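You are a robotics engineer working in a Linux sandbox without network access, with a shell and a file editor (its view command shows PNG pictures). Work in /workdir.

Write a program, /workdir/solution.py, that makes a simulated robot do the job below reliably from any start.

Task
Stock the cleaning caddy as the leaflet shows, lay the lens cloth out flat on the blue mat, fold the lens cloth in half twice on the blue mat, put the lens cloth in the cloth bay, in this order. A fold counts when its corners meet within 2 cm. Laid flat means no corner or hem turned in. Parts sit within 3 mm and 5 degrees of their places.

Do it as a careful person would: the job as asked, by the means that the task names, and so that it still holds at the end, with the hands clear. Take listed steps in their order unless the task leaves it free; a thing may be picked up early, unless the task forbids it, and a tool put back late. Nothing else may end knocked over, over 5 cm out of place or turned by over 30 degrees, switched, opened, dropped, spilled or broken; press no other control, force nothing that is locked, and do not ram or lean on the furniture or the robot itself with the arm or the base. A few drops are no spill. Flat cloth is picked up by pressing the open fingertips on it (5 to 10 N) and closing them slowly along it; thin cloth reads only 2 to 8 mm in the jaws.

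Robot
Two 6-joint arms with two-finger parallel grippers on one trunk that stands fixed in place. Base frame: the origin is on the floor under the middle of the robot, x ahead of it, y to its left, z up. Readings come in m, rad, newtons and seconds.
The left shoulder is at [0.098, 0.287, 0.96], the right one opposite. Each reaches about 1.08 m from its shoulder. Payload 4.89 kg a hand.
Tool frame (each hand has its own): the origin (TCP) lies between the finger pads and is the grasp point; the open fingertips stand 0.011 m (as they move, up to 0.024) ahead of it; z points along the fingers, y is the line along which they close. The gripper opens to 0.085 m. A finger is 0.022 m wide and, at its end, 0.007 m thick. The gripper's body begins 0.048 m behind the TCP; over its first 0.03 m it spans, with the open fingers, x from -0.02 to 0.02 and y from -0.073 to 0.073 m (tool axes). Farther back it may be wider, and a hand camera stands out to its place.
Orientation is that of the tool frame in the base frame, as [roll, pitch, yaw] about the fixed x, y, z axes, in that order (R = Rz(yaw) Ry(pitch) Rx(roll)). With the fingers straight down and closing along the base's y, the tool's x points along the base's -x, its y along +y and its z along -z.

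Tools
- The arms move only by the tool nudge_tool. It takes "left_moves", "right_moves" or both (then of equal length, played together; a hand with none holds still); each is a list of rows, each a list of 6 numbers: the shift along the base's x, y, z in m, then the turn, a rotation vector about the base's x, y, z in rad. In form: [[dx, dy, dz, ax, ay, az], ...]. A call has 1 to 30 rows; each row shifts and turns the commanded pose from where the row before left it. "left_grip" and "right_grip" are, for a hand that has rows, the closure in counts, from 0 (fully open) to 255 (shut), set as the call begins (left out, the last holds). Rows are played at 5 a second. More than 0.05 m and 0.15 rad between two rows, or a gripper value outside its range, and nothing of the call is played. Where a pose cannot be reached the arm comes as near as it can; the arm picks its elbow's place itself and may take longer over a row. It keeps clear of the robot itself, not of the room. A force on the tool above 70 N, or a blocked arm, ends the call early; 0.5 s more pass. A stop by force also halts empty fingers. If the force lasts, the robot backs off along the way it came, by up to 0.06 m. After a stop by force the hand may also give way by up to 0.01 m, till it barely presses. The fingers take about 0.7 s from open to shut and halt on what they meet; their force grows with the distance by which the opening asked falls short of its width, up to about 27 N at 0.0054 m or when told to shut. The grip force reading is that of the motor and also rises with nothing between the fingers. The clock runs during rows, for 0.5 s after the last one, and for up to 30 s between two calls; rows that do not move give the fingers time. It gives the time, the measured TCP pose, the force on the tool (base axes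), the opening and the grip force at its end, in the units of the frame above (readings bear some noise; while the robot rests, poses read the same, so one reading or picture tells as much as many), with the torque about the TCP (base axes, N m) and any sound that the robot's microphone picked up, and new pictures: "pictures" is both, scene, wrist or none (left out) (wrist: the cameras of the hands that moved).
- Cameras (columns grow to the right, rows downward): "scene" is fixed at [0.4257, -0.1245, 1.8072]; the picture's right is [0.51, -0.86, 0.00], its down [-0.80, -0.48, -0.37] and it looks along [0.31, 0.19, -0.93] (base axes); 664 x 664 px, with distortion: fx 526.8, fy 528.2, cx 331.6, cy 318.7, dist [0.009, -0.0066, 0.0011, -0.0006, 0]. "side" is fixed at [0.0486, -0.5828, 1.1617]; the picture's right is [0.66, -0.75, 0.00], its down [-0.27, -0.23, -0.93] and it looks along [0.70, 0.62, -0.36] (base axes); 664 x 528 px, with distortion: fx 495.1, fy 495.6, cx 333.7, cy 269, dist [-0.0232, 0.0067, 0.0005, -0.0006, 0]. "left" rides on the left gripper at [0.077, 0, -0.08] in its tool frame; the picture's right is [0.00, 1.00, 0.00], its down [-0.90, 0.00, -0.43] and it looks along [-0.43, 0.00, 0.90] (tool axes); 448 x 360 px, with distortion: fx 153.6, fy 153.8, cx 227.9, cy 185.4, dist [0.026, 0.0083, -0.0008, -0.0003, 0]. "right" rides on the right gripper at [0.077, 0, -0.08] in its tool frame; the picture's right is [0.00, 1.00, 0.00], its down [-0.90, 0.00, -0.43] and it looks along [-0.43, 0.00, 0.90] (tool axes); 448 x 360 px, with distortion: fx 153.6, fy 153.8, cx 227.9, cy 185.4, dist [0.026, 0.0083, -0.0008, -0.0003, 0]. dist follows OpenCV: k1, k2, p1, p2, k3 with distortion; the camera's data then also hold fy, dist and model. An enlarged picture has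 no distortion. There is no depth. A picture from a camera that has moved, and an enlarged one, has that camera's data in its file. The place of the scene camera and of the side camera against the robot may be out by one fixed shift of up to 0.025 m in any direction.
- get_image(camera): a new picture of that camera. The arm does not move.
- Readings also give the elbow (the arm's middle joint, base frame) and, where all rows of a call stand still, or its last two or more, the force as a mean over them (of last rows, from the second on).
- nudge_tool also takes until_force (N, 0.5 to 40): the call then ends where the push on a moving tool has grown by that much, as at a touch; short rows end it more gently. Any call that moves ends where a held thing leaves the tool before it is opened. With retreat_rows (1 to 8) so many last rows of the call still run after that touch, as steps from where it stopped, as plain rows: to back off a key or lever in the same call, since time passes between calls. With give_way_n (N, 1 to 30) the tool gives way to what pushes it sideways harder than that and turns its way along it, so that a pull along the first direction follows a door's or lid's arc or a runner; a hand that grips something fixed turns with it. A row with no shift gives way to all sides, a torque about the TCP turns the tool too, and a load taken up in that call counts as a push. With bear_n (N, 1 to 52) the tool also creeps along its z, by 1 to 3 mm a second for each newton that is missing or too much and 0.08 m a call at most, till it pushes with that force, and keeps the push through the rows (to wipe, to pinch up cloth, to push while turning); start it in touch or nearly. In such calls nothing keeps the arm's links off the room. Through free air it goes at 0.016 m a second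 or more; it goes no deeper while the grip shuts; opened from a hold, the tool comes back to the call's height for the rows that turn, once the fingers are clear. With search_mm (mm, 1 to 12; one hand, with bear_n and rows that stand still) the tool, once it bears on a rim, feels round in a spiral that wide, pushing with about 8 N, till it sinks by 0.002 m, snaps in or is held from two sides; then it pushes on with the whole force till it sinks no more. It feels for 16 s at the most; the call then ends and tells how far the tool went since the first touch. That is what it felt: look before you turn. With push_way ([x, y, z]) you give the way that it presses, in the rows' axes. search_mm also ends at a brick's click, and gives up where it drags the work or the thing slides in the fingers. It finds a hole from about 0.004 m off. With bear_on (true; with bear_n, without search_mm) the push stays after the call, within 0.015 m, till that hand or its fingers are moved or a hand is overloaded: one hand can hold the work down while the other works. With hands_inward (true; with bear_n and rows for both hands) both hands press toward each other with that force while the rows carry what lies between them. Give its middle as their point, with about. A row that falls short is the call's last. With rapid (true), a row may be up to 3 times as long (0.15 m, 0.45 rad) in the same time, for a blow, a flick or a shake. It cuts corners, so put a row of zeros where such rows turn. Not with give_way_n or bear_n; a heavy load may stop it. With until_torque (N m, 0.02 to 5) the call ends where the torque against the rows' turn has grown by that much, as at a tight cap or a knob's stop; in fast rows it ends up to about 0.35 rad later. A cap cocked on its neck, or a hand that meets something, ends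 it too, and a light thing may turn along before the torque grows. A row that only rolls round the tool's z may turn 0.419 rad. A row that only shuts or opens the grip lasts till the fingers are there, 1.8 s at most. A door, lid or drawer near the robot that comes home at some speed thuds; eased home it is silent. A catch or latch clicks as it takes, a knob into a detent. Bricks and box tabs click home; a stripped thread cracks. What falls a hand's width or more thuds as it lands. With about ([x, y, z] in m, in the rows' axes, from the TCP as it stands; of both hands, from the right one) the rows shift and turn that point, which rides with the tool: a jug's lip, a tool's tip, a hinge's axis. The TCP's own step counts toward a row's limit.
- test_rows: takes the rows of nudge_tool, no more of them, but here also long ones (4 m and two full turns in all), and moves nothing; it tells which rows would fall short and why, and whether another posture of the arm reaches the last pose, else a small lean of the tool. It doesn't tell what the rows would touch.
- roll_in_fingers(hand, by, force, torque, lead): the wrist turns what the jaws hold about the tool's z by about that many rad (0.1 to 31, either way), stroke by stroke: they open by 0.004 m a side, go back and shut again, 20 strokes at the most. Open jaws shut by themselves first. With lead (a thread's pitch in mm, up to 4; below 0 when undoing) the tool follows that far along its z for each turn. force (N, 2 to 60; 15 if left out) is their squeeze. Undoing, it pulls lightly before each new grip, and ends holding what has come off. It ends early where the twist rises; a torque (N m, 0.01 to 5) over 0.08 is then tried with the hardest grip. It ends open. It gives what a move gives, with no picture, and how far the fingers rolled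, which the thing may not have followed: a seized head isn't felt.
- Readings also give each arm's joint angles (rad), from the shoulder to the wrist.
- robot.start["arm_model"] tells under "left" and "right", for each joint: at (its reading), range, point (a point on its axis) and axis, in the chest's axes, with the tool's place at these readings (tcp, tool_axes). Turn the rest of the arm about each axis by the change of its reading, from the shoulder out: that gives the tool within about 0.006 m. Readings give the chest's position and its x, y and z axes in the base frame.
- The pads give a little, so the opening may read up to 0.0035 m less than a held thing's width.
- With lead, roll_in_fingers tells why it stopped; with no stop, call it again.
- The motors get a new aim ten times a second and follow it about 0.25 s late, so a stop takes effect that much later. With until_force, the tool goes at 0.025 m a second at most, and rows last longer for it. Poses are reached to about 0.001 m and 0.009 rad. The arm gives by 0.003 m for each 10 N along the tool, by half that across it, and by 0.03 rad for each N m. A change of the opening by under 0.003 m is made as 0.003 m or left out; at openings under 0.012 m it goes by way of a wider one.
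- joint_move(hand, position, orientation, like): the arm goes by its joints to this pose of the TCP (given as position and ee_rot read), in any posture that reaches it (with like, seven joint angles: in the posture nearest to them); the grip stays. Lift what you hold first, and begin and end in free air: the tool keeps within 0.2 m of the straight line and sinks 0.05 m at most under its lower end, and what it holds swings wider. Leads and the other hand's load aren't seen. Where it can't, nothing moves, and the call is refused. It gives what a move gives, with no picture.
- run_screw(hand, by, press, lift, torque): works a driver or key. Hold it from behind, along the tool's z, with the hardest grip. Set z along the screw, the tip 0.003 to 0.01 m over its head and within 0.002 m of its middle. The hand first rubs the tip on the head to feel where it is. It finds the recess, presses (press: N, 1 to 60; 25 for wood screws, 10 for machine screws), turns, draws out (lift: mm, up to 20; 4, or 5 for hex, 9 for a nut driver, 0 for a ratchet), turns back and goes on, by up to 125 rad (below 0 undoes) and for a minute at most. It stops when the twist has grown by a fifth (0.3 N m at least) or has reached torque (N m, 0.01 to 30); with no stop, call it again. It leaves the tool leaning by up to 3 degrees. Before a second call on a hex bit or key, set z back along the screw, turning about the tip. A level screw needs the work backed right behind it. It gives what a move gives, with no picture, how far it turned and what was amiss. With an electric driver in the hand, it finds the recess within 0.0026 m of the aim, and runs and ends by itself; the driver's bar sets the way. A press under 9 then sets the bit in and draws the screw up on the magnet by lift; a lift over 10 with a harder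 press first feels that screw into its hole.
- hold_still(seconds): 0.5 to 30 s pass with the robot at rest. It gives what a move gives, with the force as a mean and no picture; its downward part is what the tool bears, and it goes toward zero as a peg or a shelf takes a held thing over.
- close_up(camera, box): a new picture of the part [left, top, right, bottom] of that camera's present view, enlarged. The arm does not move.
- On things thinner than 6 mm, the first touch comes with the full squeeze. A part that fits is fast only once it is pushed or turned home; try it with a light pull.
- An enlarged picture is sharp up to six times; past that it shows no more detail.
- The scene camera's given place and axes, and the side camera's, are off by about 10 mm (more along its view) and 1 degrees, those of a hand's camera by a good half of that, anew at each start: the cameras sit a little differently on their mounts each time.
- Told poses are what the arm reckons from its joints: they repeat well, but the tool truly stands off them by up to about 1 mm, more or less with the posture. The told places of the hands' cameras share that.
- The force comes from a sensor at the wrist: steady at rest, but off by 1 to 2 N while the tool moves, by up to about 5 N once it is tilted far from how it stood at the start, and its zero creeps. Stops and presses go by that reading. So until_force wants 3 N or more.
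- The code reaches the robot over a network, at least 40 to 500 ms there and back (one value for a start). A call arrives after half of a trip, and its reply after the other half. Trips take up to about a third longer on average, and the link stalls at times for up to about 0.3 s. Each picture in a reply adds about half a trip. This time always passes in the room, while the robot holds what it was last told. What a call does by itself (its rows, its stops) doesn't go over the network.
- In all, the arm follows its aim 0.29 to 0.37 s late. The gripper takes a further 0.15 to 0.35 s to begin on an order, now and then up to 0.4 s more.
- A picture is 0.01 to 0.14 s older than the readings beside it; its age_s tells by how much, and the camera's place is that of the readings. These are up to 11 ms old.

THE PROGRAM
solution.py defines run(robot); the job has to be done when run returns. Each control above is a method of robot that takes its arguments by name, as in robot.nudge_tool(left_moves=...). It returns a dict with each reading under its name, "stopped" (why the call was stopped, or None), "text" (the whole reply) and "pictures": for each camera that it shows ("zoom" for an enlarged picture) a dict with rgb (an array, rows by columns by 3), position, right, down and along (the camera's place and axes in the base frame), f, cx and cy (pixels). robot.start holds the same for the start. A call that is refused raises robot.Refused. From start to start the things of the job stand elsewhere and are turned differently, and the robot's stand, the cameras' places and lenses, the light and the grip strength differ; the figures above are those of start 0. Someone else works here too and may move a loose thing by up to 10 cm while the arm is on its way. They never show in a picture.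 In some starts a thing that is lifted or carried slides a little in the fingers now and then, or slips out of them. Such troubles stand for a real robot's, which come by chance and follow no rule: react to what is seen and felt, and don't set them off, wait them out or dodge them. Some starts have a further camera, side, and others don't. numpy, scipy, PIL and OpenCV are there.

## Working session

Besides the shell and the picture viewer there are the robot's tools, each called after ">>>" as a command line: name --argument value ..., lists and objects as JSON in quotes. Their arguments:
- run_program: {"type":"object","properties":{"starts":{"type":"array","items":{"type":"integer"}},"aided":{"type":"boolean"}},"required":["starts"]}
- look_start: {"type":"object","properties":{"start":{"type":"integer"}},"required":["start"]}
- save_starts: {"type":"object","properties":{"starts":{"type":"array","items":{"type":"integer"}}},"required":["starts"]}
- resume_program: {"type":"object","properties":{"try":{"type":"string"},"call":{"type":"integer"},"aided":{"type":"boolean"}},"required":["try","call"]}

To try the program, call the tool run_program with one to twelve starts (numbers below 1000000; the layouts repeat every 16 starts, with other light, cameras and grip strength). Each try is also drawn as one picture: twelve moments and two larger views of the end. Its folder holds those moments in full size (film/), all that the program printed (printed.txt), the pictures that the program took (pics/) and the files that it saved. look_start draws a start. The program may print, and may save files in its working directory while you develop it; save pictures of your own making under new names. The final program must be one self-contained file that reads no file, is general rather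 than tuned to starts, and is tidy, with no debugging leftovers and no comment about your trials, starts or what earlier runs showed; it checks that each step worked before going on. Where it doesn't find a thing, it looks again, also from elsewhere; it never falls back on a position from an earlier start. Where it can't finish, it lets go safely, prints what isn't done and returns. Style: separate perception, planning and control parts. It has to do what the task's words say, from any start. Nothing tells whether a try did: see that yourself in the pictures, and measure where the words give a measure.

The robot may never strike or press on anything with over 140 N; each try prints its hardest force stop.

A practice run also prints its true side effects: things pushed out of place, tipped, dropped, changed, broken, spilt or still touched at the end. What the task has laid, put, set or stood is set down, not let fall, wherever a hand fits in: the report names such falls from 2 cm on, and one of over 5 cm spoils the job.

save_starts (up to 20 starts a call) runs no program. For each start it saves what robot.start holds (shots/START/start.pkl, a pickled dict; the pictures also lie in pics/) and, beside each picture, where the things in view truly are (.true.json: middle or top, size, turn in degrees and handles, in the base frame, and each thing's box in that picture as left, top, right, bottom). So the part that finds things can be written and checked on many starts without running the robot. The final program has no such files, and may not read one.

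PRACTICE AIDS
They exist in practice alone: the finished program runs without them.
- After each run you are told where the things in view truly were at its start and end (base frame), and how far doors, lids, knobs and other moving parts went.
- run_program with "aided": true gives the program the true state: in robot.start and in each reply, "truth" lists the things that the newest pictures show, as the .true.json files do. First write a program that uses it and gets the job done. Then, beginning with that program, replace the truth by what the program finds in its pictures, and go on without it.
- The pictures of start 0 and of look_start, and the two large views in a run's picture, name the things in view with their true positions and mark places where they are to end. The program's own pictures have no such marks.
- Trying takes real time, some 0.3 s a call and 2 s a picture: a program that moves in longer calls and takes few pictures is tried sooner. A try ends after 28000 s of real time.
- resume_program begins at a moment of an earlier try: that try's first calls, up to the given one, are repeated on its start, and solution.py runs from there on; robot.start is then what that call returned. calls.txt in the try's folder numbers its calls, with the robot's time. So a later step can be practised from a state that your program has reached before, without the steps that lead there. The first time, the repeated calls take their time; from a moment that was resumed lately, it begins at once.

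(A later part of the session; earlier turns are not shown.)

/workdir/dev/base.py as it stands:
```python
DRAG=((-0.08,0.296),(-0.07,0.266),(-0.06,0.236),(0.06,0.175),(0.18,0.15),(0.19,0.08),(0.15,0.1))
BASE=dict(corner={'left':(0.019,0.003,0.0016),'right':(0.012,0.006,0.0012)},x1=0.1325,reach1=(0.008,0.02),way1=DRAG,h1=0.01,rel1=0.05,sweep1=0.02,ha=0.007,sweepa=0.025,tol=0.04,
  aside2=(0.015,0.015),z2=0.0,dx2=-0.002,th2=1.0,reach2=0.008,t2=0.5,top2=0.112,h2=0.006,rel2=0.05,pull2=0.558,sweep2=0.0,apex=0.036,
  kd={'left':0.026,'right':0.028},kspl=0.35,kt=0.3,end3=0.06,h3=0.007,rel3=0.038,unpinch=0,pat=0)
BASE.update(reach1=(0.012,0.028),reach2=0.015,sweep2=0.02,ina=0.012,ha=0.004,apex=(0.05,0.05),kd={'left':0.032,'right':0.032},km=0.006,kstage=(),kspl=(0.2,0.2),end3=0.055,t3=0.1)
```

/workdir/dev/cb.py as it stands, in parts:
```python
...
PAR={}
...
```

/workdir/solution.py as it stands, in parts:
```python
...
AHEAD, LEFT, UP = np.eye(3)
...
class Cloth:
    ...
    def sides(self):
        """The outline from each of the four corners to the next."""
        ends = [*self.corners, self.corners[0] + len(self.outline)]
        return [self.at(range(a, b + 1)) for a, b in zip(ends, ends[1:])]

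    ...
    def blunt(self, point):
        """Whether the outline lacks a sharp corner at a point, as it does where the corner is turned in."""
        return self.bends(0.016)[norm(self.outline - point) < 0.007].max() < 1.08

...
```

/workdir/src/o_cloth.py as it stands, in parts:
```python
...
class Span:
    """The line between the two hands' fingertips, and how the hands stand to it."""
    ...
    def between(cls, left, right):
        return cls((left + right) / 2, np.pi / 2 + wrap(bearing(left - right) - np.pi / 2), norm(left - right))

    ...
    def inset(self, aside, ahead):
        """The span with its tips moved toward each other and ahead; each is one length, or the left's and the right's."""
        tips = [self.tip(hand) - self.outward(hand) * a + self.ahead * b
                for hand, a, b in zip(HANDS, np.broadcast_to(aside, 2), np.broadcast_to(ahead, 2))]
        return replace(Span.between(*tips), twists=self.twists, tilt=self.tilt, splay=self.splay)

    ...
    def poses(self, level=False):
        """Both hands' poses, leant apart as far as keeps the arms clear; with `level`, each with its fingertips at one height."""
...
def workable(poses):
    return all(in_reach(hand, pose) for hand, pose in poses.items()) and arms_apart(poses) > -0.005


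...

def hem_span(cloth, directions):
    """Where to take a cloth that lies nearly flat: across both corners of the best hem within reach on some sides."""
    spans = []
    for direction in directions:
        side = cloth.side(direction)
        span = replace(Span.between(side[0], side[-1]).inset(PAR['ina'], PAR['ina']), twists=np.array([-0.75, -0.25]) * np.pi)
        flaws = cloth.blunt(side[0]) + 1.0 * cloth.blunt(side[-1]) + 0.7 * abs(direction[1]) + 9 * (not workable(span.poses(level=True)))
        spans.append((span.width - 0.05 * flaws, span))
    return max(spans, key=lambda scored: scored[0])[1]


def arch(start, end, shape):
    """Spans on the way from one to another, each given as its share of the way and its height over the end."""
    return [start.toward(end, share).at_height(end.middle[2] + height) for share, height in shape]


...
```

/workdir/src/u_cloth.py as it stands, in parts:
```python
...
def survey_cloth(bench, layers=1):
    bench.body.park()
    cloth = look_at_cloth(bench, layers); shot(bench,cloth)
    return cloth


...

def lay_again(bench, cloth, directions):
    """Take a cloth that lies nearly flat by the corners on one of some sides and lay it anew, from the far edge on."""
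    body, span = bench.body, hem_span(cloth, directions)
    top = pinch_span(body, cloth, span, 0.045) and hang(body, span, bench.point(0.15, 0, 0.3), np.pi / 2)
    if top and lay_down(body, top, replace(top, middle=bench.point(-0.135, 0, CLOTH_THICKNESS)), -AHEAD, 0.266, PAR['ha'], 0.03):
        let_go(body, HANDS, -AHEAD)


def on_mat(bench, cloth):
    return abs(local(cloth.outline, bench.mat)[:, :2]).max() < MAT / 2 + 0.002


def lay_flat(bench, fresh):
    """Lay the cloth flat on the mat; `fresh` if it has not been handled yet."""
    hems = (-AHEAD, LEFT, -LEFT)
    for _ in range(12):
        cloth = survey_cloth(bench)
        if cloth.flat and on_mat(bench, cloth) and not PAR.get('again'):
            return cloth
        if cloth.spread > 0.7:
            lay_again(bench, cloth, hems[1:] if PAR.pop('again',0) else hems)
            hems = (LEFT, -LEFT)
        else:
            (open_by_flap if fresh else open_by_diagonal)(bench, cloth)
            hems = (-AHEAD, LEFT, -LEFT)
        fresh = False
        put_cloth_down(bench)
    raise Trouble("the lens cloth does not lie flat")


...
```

```bash
cd /workdir && cat src/a_head.py src/b_things.py src/n_stock.py
```

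```text
"""Stock the cleaning caddy, lay the lens cloth flat, fold it twice and put it in the cloth bay.

The file has five parts: the things of the job, geometry, perception, planning, and control with the job's steps.
"""
from dataclasses import dataclass, field, replace
from functools import cache, cached_property, partial
from itertools import product

import cv2
import numpy as np
from scipy.ndimage import maximum_filter1d, uniform_filter1d
from scipy.optimize import least_squares
from scipy.sparse import csgraph, csr_matrix
from scipy.spatial.transform import Rotation

# ---------------------------------------------------------------- the robot and the things of the job

HANDS = ("left", "right")
SIDE = {"left": 1, "right": -1}
UPPER_ARM, FOREARM = 0.425, 0.392
STROKE = 0.085          # the widest opening of the jaws
FINGER = 0.022          # a finger's width
TIP = 0.023             # the shut fingertips, ahead of the TCP
PAD_END = 0.0095        # the end of an open pad's face, ahead of the TCP
MOUNT_ERROR = {"scene": [0.015, 0.015, 0.02] + [0.015] * 3,
               "left": [0.005] * 3 + [0.008] * 3,
               "right": [0.005] * 3 + [0.008] * 3}

BENCH_HEIGHT = 0.74     # a first guess; the height that counts is measured
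MAT = 0.38
MAT_THICKNESS = 0.002
LEAFLET = [(x, y, 0.3) for x in (0.235, 0.4) for y in (-0.3, 0.3)]    # its room behind the mat
CLOTH = 0.30
CLOTH_THICKNESS = 0.0025

CADDY = (0.20, 0.33)    # its own y runs from the cloth bay to the wells
CADDY_HEIGHT = 0.030
BAY = (0.192, 0.1895)
BAY_MIDDLE = -0.0663
BAY_FLOOR = 0.004
WELL_DEPTH = 0.025


@dataclass(frozen=True)
class Kind:
    """A part for the caddy. Its shape is a stack of convex pieces, each a colour and rings of (height, radius)."""
    name: str
    well: tuple             # its place in the caddy's frame, as the leaflet shows it
    pieces: tuple
    grip_height: float      # of the fingertips over its foot
    grip_width: float
    length: float = 0.0     # of a box, along its own y; the radii are then half its thickness

    @property
    def height(self):
        return self.pieces[-1][1][-1][0]

    @property
    def radius(self):
        return max(radius for _, rings in self.pieces for _, radius in rings)


def bottle(colour):
    return ((colour, ((0, 0.018), (0.029, 0.018))), ("white", ((0.029, 0.018), (0.060, 0.018))),
            (colour, ((0.060, 0.018), (0.064, 0.018), (0.075, 0.010))), ("white", ((0.075, 0.010), (0.091, 0.0097))))


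KINDS = (   # in the leaflet's order
    Kind("air blower", (0.064, 0.131), (
        ("red", ((0.006, 0.018), (0.015, 0.022), (0.028, 0.024), (0.048, 0.024), (0.060, 0.0225), (0.074, 0.0155),
                 (0.0835, 0.006))), ("black", ((0.0835, 0.004), (0.122, 0.0015)))), 0.086, 0.007),
    Kind("rinse bottle", (0.0, 0.133), bottle("white"), 0.036, 0.036),
    Kind("lens cleaner bottle", (-0.066, 0.133), bottle("blue"), 0.036, 0.036),
    Kind("loupe", (0.028, 0.071), (
        ("black", ((0, 0.021), (0.030, 0.021), (0.038, 0.016))), ("black", ((0.038, 0.016), (0.0545, 0.0158))),
        ("glass", ((0.0545, 0.0115), (0.055, 0.0115)))), 0.036, 0.032),
    Kind("lens brush", (-0.024, 0.071), (
        ("orange", ((0, 0.012), (0.051, 0.012), (0.060, 0.009))), ("metal", ((0.060, 0.009), (0.070, 0.009))),
        ("grey", ((0.070, 0.009), (0.088, 0.012), (0.094, 0.0105)))), 0.034, 0.024),
    Kind("swab tube", (-0.072, 0.071), (
        ("green", ((0, 0.015), (0.030, 0.015))), ("white", ((0.030, 0.015), (0.062, 0.015))),
        ("green", ((0.062, 0.015), (0.070, 0.015))), ("white", ((0.070, 0.0155), (0.084, 0.0153)))), 0.046, 0.031),
    Kind("lens tissue pack", (0.0783, 0.0645), (("purple", ((0, 0.011), (0.072, 0.011))),), 0.040, 0.022, 0.056),
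)

# ---------------------------------------------------------------- planning: taking and placing the parts

HEADROOM = 0.018    # under a carried part


def hand_points(opening):
    """Points on the outside of a hand, in the tool frame."""
    tip, half = TIP - tip_setback(opening), opening / 2
    sections = np.array([(0.011, half + 0.008, tip), (0.011, half + 0.014, tip - 0.016), (0.014, half + 0.022, tip - 0.037),
                         (0.020, min(half + 0.04, 0.073), -0.035), (0.020, 0.060 + half * 0.3, -0.048), (0.040, 0.06, -0.08)])
    sections = np.vstack([sections, (sections[1:] + sections[:-1]) / 2])
    points = [section * (i, j, 1) for section in sections for i in (-1, 0, 1) for j in (-1, 1)]
    points += [(x, y, tip) for x in (-0.011, 0.011) for y in (-half, half)]
    points += [(x, y, z) for x, z in ((-0.02, -0.048), (0.02, -0.048), (-0.04, -0.08), (0.045, -0.07)) for y in (-0.03, 0, 0.03)]
    points += [(x, y, -0.062) for x in (0.06, 0.08, 0.10) for y in (-0.025, 0, 0.025)]
    return np.vstack([points] + [circle(0, 0, radius, z, 10) for radius, z in ((0.045, -0.115), (0.05, -0.15), (0.06, -0.19))])


def hand_clearance(pose, opening, obstacles):
    points = pose.position + hand_points(opening) @ pose.axes.T
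    return min((part.distance(points).min() for part in obstacles), default=1.0)


class Relief:
    """The height of all that lies and stands on the bench, on a grid. Each shape is the corners of a convex thing."""
    CELL = 0.004

    def __init__(self, mat, shapes):
        self.mat, self.origin = mat, mat[:2] - [0.5, 1.0]
        self.heights = np.full((250, 520), mat[3] - MAT_THICKNESS, np.float32)
        for points in sorted(shapes, key=lambda points: points[:, 2].max()):
            cv2.fillConvexPoly(self.heights, cv2.convexHull(self.cells(points)[:, ::-1].copy()), float(points[:, 2].max()))
        self.heights = cv2.dilate(self.heights, np.ones((3, 3)))

    def cells(self, points):
        cells = np.rint((points[..., :2] - self.origin) / self.CELL).astype(np.int32)
        return np.clip(cells, 0, np.array(self.heights.shape, np.int32) - 1)

    def lack(self, points):
        """How far a set of points must rise to be clear of it all."""
        cells = self.cells(points)
        return (self.heights[cells[..., 0], cells[..., 1]] - points[..., 2]).max(axis=-1)

    def clears(self, hand, pose, opening):
        balls, radii = arm_balls(hand, pose)
        return max(self.lack(pose.position + hand_points(opening)[6:] @ pose.axes.T), self.lack(balls - np.outer(radii, UP)) + 0.015) < 0


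def pitched(position, yaw, pitch):
    """A pose leant about the line along which the fingers close; above 0 the camera comes underneath."""
    return Pose(np.asarray(position, float), yaw, leaning(-heading(yaw), pitch))


def pitch_of(pose):
    return pose.lean @ leaning(-heading(pose.yaw), 1.0)


def holding(kind, foot, yaw, pitch):
    """The pose that holds an upright part with its foot at a point."""
    pose = pitched(foot + UP * (kind.grip_height + 0.010 + FINGER / 2 * abs(np.sin(pitch))), yaw, pitch)
    return pose.shifted(-(TIP - tip_setback(kind.grip_width) - 0.010) * pose.axes[:, 2])


def standing_up(held, foot, yaw):
    """The pose in which a part, given in the tool frame, stands upright with its foot at a point."""
    pose = pitched(foot, yaw, np.arctan2(-held.axes[0, 2], -held.axes[2, 2]))
    return pose.shifted(-pose.axes @ held.foot)


@dataclass
class Transfer:
    grip: Pose
    width: float
    put_yaw: float = None   # None: the part is to be stood up on the bench first


def plan_transfer(hand, part, seat, obstacles):
    """The turns of the hand that take an upright part and set it down at a seat with the most room, or None."""
    kind, plans = part.kind, []

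    def options(place, pitch, play):
        yaws = arm_bearing(hand, place.foot) + np.linspace(-2.8, 2.8, 41)
        if kind.length:
            yaws = [usable_yaw(hand, place.foot, bearing(place.axes[:, 1]) + half) for half in (0, np.pi)]
        poses = [holding(kind, place.foot, yaw, pitch) for yaw in yaws]
        return [(pose, hand_clearance(pose, kind.grip_width + 2 * play, obstacles)) for pose in poses
                if in_reach(hand, pose.raised(0.11))]

    for pitch in (0.0, 0.25, -0.25, 0.5, -0.5):
        if plans and abs(pitch) > 0.3:
            break
        for (take, room_a), (put, room_b) in product(options(part, pitch, 0.007), options(seat, pitch, 0.004)):
            room = min(room_a, 0.015) + min(room_b, 0.012) + 3 * min(room_a, room_b, 0.004)
            effort = 0.0012 * (abs(put.yaw - take.yaw) + 0.5 * abs(put.yaw)) + 0.015 * abs(pitch)
            plans.append((room - effort, Transfer(take, kind.grip_width, put.yaw)))
    return max(plans, key=lambda plan: plan[0])[1] if plans else None


def plan_pick_up(hand, part, obstacles, relief):
    """A grip across a fallen part: leant toward its top, so that it can be stood up, or else from straight above."""
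    kind, toward_top = part.kind, bearing(part.axes[:, 2])
    width = kind.length if kind.length and abs(part.axes[2, 0]) > 0.7 else 2 * kind.radius
    waist = part.foot + 0.45 * kind.height * part.axes[:, 2]
    floor = part.bottom
    for half, pitch in ((np.pi, 0.6), (0, -1.0), (np.pi, 0.0), (0, 0.0), (np.pi, 0.3), (np.pi, -0.3), (0, 0.3), (0, -0.3)):
        pose = pitched(waist, usable_yaw(hand, waist, toward_top + half), pitch)
        lowest = (pose.position + hand_points(width) @ pose.axes.T)[:, 2].min()
        away = UP - pose.axes[:, 2]
        pose = pose.shifted(away / away[2] * max(0.0, floor + 0.002 - lowest))
        if (in_reach(hand, pose.raised(0.12)) and hand_clearance(pose, width + 0.012, obstacles) > 0.002
                and (abs(pitch) < 0.5 or relief.clears(hand, pose.raised(0.004), width + 0.012))):
            return Transfer(pose, width)
    return None


def plan_set_down(hand, held, now, spots, relief):
    """The pose that stands a held part on the nearest of some spots; if the grip forbids that, lays it there."""
    stands = abs(pitch_of(standing_up(held, now.position, 0.0))) < 1.25
    for spot in spots:
        if stands:
            yaws = sorted(arm_bearing(hand, spot) + np.linspace(-2.8, 2.8, 15), key=lambda yaw: abs(yaw - now.yaw))
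            poses = [standing_up(held, spot, yaw) for yaw in yaws]
        else:
            part = held.carried(now)
            turning = bearing(arm_root(hand) - spot) - bearing(part.axes[:, 2])
            height = now.position[2] - part.bottom
            poses = [pitched(spot + UP * height, usable_yaw(hand, spot, now.yaw + turning + off), pitch_of(now))
                     for off in (0, 0.5, -0.5)]
        for pose in poses:
            if in_reach(hand, pose.raised(0.1)) and relief.clears(hand, pose.raised(0.004), 0.07):
                return pose
    return None


def cheapest_path(costs, first, last):
    """The cells of a grid that lead from one cell to another at the least cost."""
    cells = np.arange(costs.size).reshape(costs.shape)
    pairs = ((cells[1:], cells[:-1], 1.0), (cells[:, 1:], cells[:, :-1], 1.0),
             (cells[1:, 1:], cells[:-1, :-1], 1.41), (cells[1:, :-1], cells[:-1, 1:], 1.41))
    graph = sum(csr_matrix((length * (costs.flat[a.ravel()] + costs.flat[b.ravel()]), (a.ravel(), b.ravel())), (costs.size,) * 2)
                for a, b, length in pairs)
    following = csgraph.dijkstra(graph, False, cells[tuple(last)], True)[1]
    path = [cells[tuple(first)]]
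    while following[path[-1]] >= 0:
        path.append(following[path[-1]])
    return np.column_stack(np.unravel_index(path, costs.shape))


def carry_way(hand, held, width, start, goal, relief):
    """Poses from over one pose to over another. They lead round things where they can, and keep off the bench's edge."""
    load = np.vstack([hand_points(width), held.skin(0.012)[0][::3], held.ring(0, held.kind.radius)])

    def turned(share):
        return pitched(np.zeros(3), start.yaw + share * (goal.yaw - start.yaw),
                       pitch_of(start) + share * (pitch_of(goal) - pitch_of(start)))

    ends, cell = np.array([start.position, goal.position]) * [1, 1, 0], 0.01
    corner = ends.min(axis=0) - [0.12, 0.08, 0]
    counts = (np.ptp(ends, axis=0)[:2] + [0.24, 0.16]) // cell + 1
    grid = corner + cell * np.stack(np.meshgrid(*map(np.arange, counts), [0], indexing="ij"), axis=-1)[:, :, 0]
    needs = np.max([relief.lack(grid[:, :, None] + load @ turned(share).axes.T) for share in (0, 0.5, 1)], axis=0)
    costs = (1 + 70 * (needs - needs.min()) + 900 * np.maximum(-0.1 - local(grid, relief.mat)[..., 0], 0) ** 2
             + 300 * np.maximum(norm((grid - arm_root(hand))[..., :2]) - 0.89, 0))
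    cells = cheapest_path(costs, *np.rint((ends - corner)[:, :2] / cell).astype(int))
    path = uniform_filter1d(np.vstack([ends[[0, 0]], grid[tuple(cells.T)], ends[[1, 1]]]), 3, axis=0, mode="nearest")
    lengths = np.r_[0, np.cumsum(norm(np.diff(path, axis=0)))]
    turning = np.hypot(goal.yaw - start.yaw, pitch_of(goal) - pitch_of(start))
    shares = np.linspace(0, 1, 4 * int(max(lengths[-1] / 0.025, turning / 0.13)) + 5)
    poses = [turned(share).shifted([np.interp(share * lengths[-1], lengths, c) for c in path.T]) for share in shares]
    needs = maximum_filter1d([relief.lack(pose.position + load @ pose.axes.T) for pose in poses], 9)
    return [pose.raised(need + HEADROOM) for pose, need in zip(poses[::4], needs[::4])]


# ---------------------------------------------------------------- planning: moving the caddy

CADDY_GRIPS = (     # place in the caddy's frame, turn of the hand against it, width, opening
    ((0.028, 0.040), 0.0, 0.0235, 0.038),
    ((0.0, -0.163), 0.0, 0.004, 0.026),
    ((0.098, -0.015), np.pi / 2, 0.004, 0.026),
    ((-0.098, -0.015), np.pi / 2, 0.004, 0.026),
)


def caddy_gap(pose, points):
    """How far the nearest of some points lies outside the caddy's footprint."""
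    outside = abs(local(points, pose)[:, :2]) - np.array(CADDY) / 2
    return np.where(outside.max(axis=1) > 0, norm(np.maximum(outside, 0)), outside.max(axis=1)).min()


def stocking_place(mat, occupied):
    """A pose on the mat, wells toward the parts, where the left hand reaches them best."""
    best = None
    for x, y, yaw in product(np.arange(-0.11, 0.01, 0.02), np.arange(-0.14, 0.03, 0.02), np.arange(-0.1, 0.35, 0.1)):
        pose = np.array([*placed([x, y, 0], mat)[:2], mat[2] + yaw])
        if caddy_gap(pose, occupied) < 0.035 or local(placed(rectangle(0, 0, CADDY, 0), pose), mat)[:, 0].min() < -0.215:
            continue
        wells = placed([(*kind.well, 0) for kind in KINDS], pose)
        cost = max(0.86, norm(wells[:, :2] - arm_root("left")[:2]).max()) + 0.05 * abs(yaw) + 0.05 * abs(y + 0.03)
        if best is None or cost < best[0]:
            best = cost, pose


def caddy_route(start, goal, mat):
    """Poses that take the caddy to a goal; a wide turn is made where there is room for it, beside the mat's middle."""
    turning = wrap(goal[2] - start[2])
    stops = [start, np.array([*goal[:2], start[2] + turning])]
    if abs(turning) > 0.5:
        x, y = local(at(start, 0), mat)[:2]
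        spot = placed([np.clip(x, -0.06, 0.0), np.clip(y, -0.3, -0.17), 0], mat)[:2]
        stops[1:1] = [np.array([*spot, start[2]]), np.array([*spot, start[2] + turning])]
    return [a + (b - a) * share for a, b in zip(stops, stops[1:])
            for share in np.linspace(0, 1, int(max(norm((b - a)[:2]) / 0.03, abs(b[2] - a[2]) / 0.12)) + 2)[1:]]


def plan_drag(hand, caddy, route, filled, obstacles):
    """The grip on the caddy that follows most of the route with the least twist on the fingers, pulling rather than pushing.

    Gives the hand's poses from the grip on, the width held and the opening, or None.
    """
    plans = []
    for (spot, twist, width, opening), half in product(CADDY_GRIPS, (0, np.pi)):
        tip = caddy.point(*spot, 0.020)
        first = tips_at(hand, tip, usable_yaw(hand, tip, caddy.pose[2] + twist + half), level=True)
        if not in_reach(hand, first) or hand_clearance(first, opening, obstacles) < 0.004 or (width > 0.01) == bool(filled):
            continue
        poses = [first]
        for pose in route:
            turned = about_z(pose[2] - caddy.pose[2])
            step = Pose(placed(local(first.position, caddy.pose), pose), first.yaw + pose[2] - caddy.pose[2], turned @ first.lean)
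            if not in_reach(hand, step):
                break
            poses.append(step)
        way = local(at(route[-1], 0), caddy.pose)
        lever = np.array([-spot[0], 0.055 - spot[1], 0])
        twisting = abs(np.cross(lever, unit(way))[2]) + norm(lever) * min(1.0, abs(route[-1][2] - caddy.pose[2]))
        pushing = bool(filled) * lever @ unit(way)
        plans.append((len(poses) / len(route) - 2 * twisting - 0.5 * pushing - 0.01 * abs(first.yaw), poses, width, opening))
    return max(plans, key=lambda plan: plan[0])[1:] if plans else None
```

```bash
cd /workdir && python3 - <<'E'
import re
p='src/o_cloth.py'; s=open(p).read()
old=s[s.index('def hem_span'):s.index('def arch(')]
new='''def hem_span(cloth, crosswise):
    """Where to take a cloth that lies nearly flat: across both corners of the best hem within reach.

    That is rather the near hem; with `crosswise`, rather one of those to the sides.
    """
    spans = []
    for direction in (-AHEAD, LEFT, -LEFT):
        side = cloth.side(direction)
        span = replace(Span.between(side[0], side[-1]).inset(PAR['ina'], PAR['ina']), twists=np.array([-0.75, -0.25]) * np.pi)
        flaws = (int(cloth.blunt(side[0])) + int(cloth.blunt(side[-1])) + (-3 if crosswise else 0.7) * abs(direction[1])
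                 + 9 * (not workable(span.poses(level=True))))
        spans.append((span.width - 0.05 * flaws, span))
    return max(spans, key=lambda scored: scored[0])[1]


'''
s=s.replace(old,new); open(p,'w').write(s)
p='src/u_cloth.py'; s=open(p).read()
s=s.replace('''def lay_again(bench, cloth, directions):
    """Take a cloth that lies nearly flat by the corners on one of some sides and lay it anew, from the far edge on."""
    body, span = bench.body, hem_span(cloth, directions)''','''def lay_again(bench, cloth, crosswise):
    """Take a cloth that lies nearly flat by the corners of one hem and lay it anew, from the far edge on."""
    body, span = bench.body, hem_span(cloth, crosswise)''')
old=s[s.index('    hems = (-AHEAD, LEFT, -LEFT)\n    for _ in range(12)'):s.index('        fresh = False\n')]
new='''    crosswise = False
    for _ in range(12):
        cloth = survey_cloth(bench)
        if cloth.flat and on_mat(bench, cloth) and not PAR.get('again'):
            return cloth
        if cloth.spread > 0.7:
            lay_again(bench, cloth, crosswise or PAR.pop('again',0)==2)
        else:
            (open_by_flap if fresh else open_by_diagonal)(bench, cloth)
        crosswise = cloth.spread > 0.7
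'''
s=s.replace(old,new); open(p,'w').write(s)
p='dev/e36.py'; s=open(p).read()
s=re.sub(r'VAR=\{.*?\}\ndef run','''VAR={48:dict(),50:dict(kstage=(0.055,0.03)),51:dict(t3=0.25),53:dict(km=0.009),54:dict(kd={'left':0.036,'right':0.038},km=0.004),55:dict(rel3=0.03,h3=0.004),
     56:dict(kstage=(0.05,)),57:dict(kt=0.15,rel3=0.05),58:dict(rec=1),59:dict(rec=1),60:dict(rec=1),61:dict(again=1)}
def run''',s,flags=re.S)
open(p,'w').write(s)
E
./build.sh dev/dbg.py dev/cb.py dev/ck.py dev/base.py dev/e36.py && python3 -c "
import ast;ast.parse(open('solution.py').read())" && cat /tmp/dry3.py | head -40 && python3 /tmp/dry3.py 041_start2 2>&1 | tail -20
```

```text
import sys,os; sys.path.insert(0,'/workdir'); os.chdir('/tmp/dry_start1')
from fake import *
exec(open('/workdir/solution.py').read())
R=sys.argv[1]; f=Fake(R); S=[v for v in f.V if v['camera']=='scene']; PAR.update(BASE); f.cur=S[-1]
b=Body(Spy(f)); bench=Bench(b); bench.mat=pickle.load(open(f'/workdir/runs/{R}/views.pkl','rb'))['mat']; b.mounts['scene'][:]=S[-1]['mount']
bench.edge=-0.2203; b.view('scene'); bench.look_for_caddy(); print(bench.mat,bench.caddy.pose)
def synth(pts):
    pts=np.array(pts,float); P=Plan.__new__(Plan); P.origin=np.array([0.4,-0.6,0.745]); P.rgb=np.zeros((900,1400,3))
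    c=((pts-P.origin[:2])*1000).astype(np.int32); m=cv2.fillPoly(np.zeros((900,1400),np.uint8),[c[:,::-1].copy()],1)
    return Cloth(P,blobs(m>0,100)[0][:,::-1])
def rect(x0,x1,y0,y1): return synth([(x0,y0),(x1,y0),(x1,y1),(x0,y1)])
Q=[]; CUR=[None]
def look_at_cloth(bench,layers=1):
    CUR[0]=Q.pop(0) if Q else CUR[0]; return CUR[0]
def find_cloth(v,z): return CUR[0]
Cloth.unmoved=lambda *a:True; cloth_share=lambda *a:0
def show(tag):
    print(tag,f.t); 
    for p,R_ in f.trace:
        P={h:Pose(p[h],0) for h in p}
        print('  ',np.round(p['left'],3),np.round(p['right'],3),np.round(R_['left'][:,2],2),np.round(R_['right'][:,2],2))
    f.trace.clear(); f.t=0
_n=f.nudge_tool; W=[9,0]
def nt(**k):
    r=_n(**k); b.note(r); P={h:b.pose(h) for h in HANDS}; W[0]=min(W[0],arms_apart(P)); W[1]=max(W[1],*[stretch(h,P[h]) for h in P]); return r
f.nudge_tool=nt
def rep(tag,v=0):
    if v: show(tag)
    print(tag,'t %.0f apart %.3f stretch %.3f'%(f.t,*W)); W[:]=9,0; f.trace.clear(); f.t=0
mx,my=bench.mat[:2]; V=sys.argv[2:] 
flat=rect(mx-.15,mx+.15,my-.15,my+.15); CUR[0]=flat; b.park(); fold_once(bench,flat); put_cloth_down(bench); b.park(); rep('F1','F1' in V)
strip=rect(mx-.232,mx+.068,-.075,.075); Q[:]=[rect(.546,.846,-.075,.075)]; fold_again(bench,strip); b.park(); rep('F2','F2' in V)
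pk=rect(.696,.846,-.075,.075); CUR[0]=pk; bench.caddy=replace(bench.caddy,pose=beside_cloth(bench.mat,pk)); top=lift_folded(bench,pk); rep('lift','K' in V); lay_in_bay(bench,top); b.park(); rep('bay','K' in V)

for spl in ((0.35,0),(0.2,0.2),(0,0.35),(0.1,0.1)):
  for t3 in (0,0.1,0.25):
    PAR.update(kspl=spl,t3=t3); top=lift_folded(bench,pk); f.trace.clear(); lay_in_bay(bench,top); obs=[bench.caddy.seated(k) for k in KINDS]
    def P_(p,R_,h):
        class X: position=p[h]; axes=R_[h]
        return X
F1 t 58 apart 0.011 stretch 0.975
F2 t 27 apart 0.006 stretch 1.000
lift t 30 apart 0.035 stretch 0.921
bay t 15 apart 0.034 stretch 0.974
(0.35, 0) 0 width 0.115 [array([0.014, 0.016]), array([0.014, 0.016])] apart 0.029 st 0.978
(0.35, 0) 0.1 width 0.115 [array([0.02 , 0.023]), array([0.02 , 0.023])] apart 0.029 st 0.970
(0.35, 0) 0.25 width 0.115 [array([0.03 , 0.023]), array([0.03 , 0.023])] apart 0.030 st 0.969
(0.2, 0.2) 0 width 0.115 [array([0.023, 0.016]), array([0.023, 0.016])] apart 0.030 st 0.974
(0.2, 0.2) 0.1 width 0.115 [array([0.023, 0.022]), array([0.023, 0.022])] apart 0.034 st 0.974
(0.2, 0.2) 0.25 width 0.115 [array([0.033, 0.022]), array([0.033, 0.022])] apart 0.034 st 0.973
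(0, 0.35) 0 width 0.115 [array([0.025, 0.016]), array([0.025, 0.016])] apart 0.030 st 0.975
(0, 0.35) 0.1 width 0.115 [array([0.027, 0.016]), array([0.027, 0.016])] apart 0.030 st 0.975
(0, 0.35) 0.25 width 0.115 [array([0.03 , 0.016]), array([0.03 , 0.016])] apart 0.030 st 0.977
(0.1, 0.1) 0 width 0.115 [array([0.024, 0.016]), array([0.024, 0.016])] apart 0.014 st 0.974
(0.1, 0.1) 0.1 width 0.115 [array([0.024, 0.022]), array([0.024, 0.022])] apart 0.014 st 0.974
(0.1, 0.1) 0.25 width 0.115 [array([0.03 , 0.022]), array([0.03 , 0.022])] apart 0.014 st 0.973
diag t 654 apart 0.016 stretch 0.975
again t 30 apart 0.155 stretch 0.971
again t 30 apart 0.155 stretch 0.971
again t 30 apart 0.155 stretch 0.971
```

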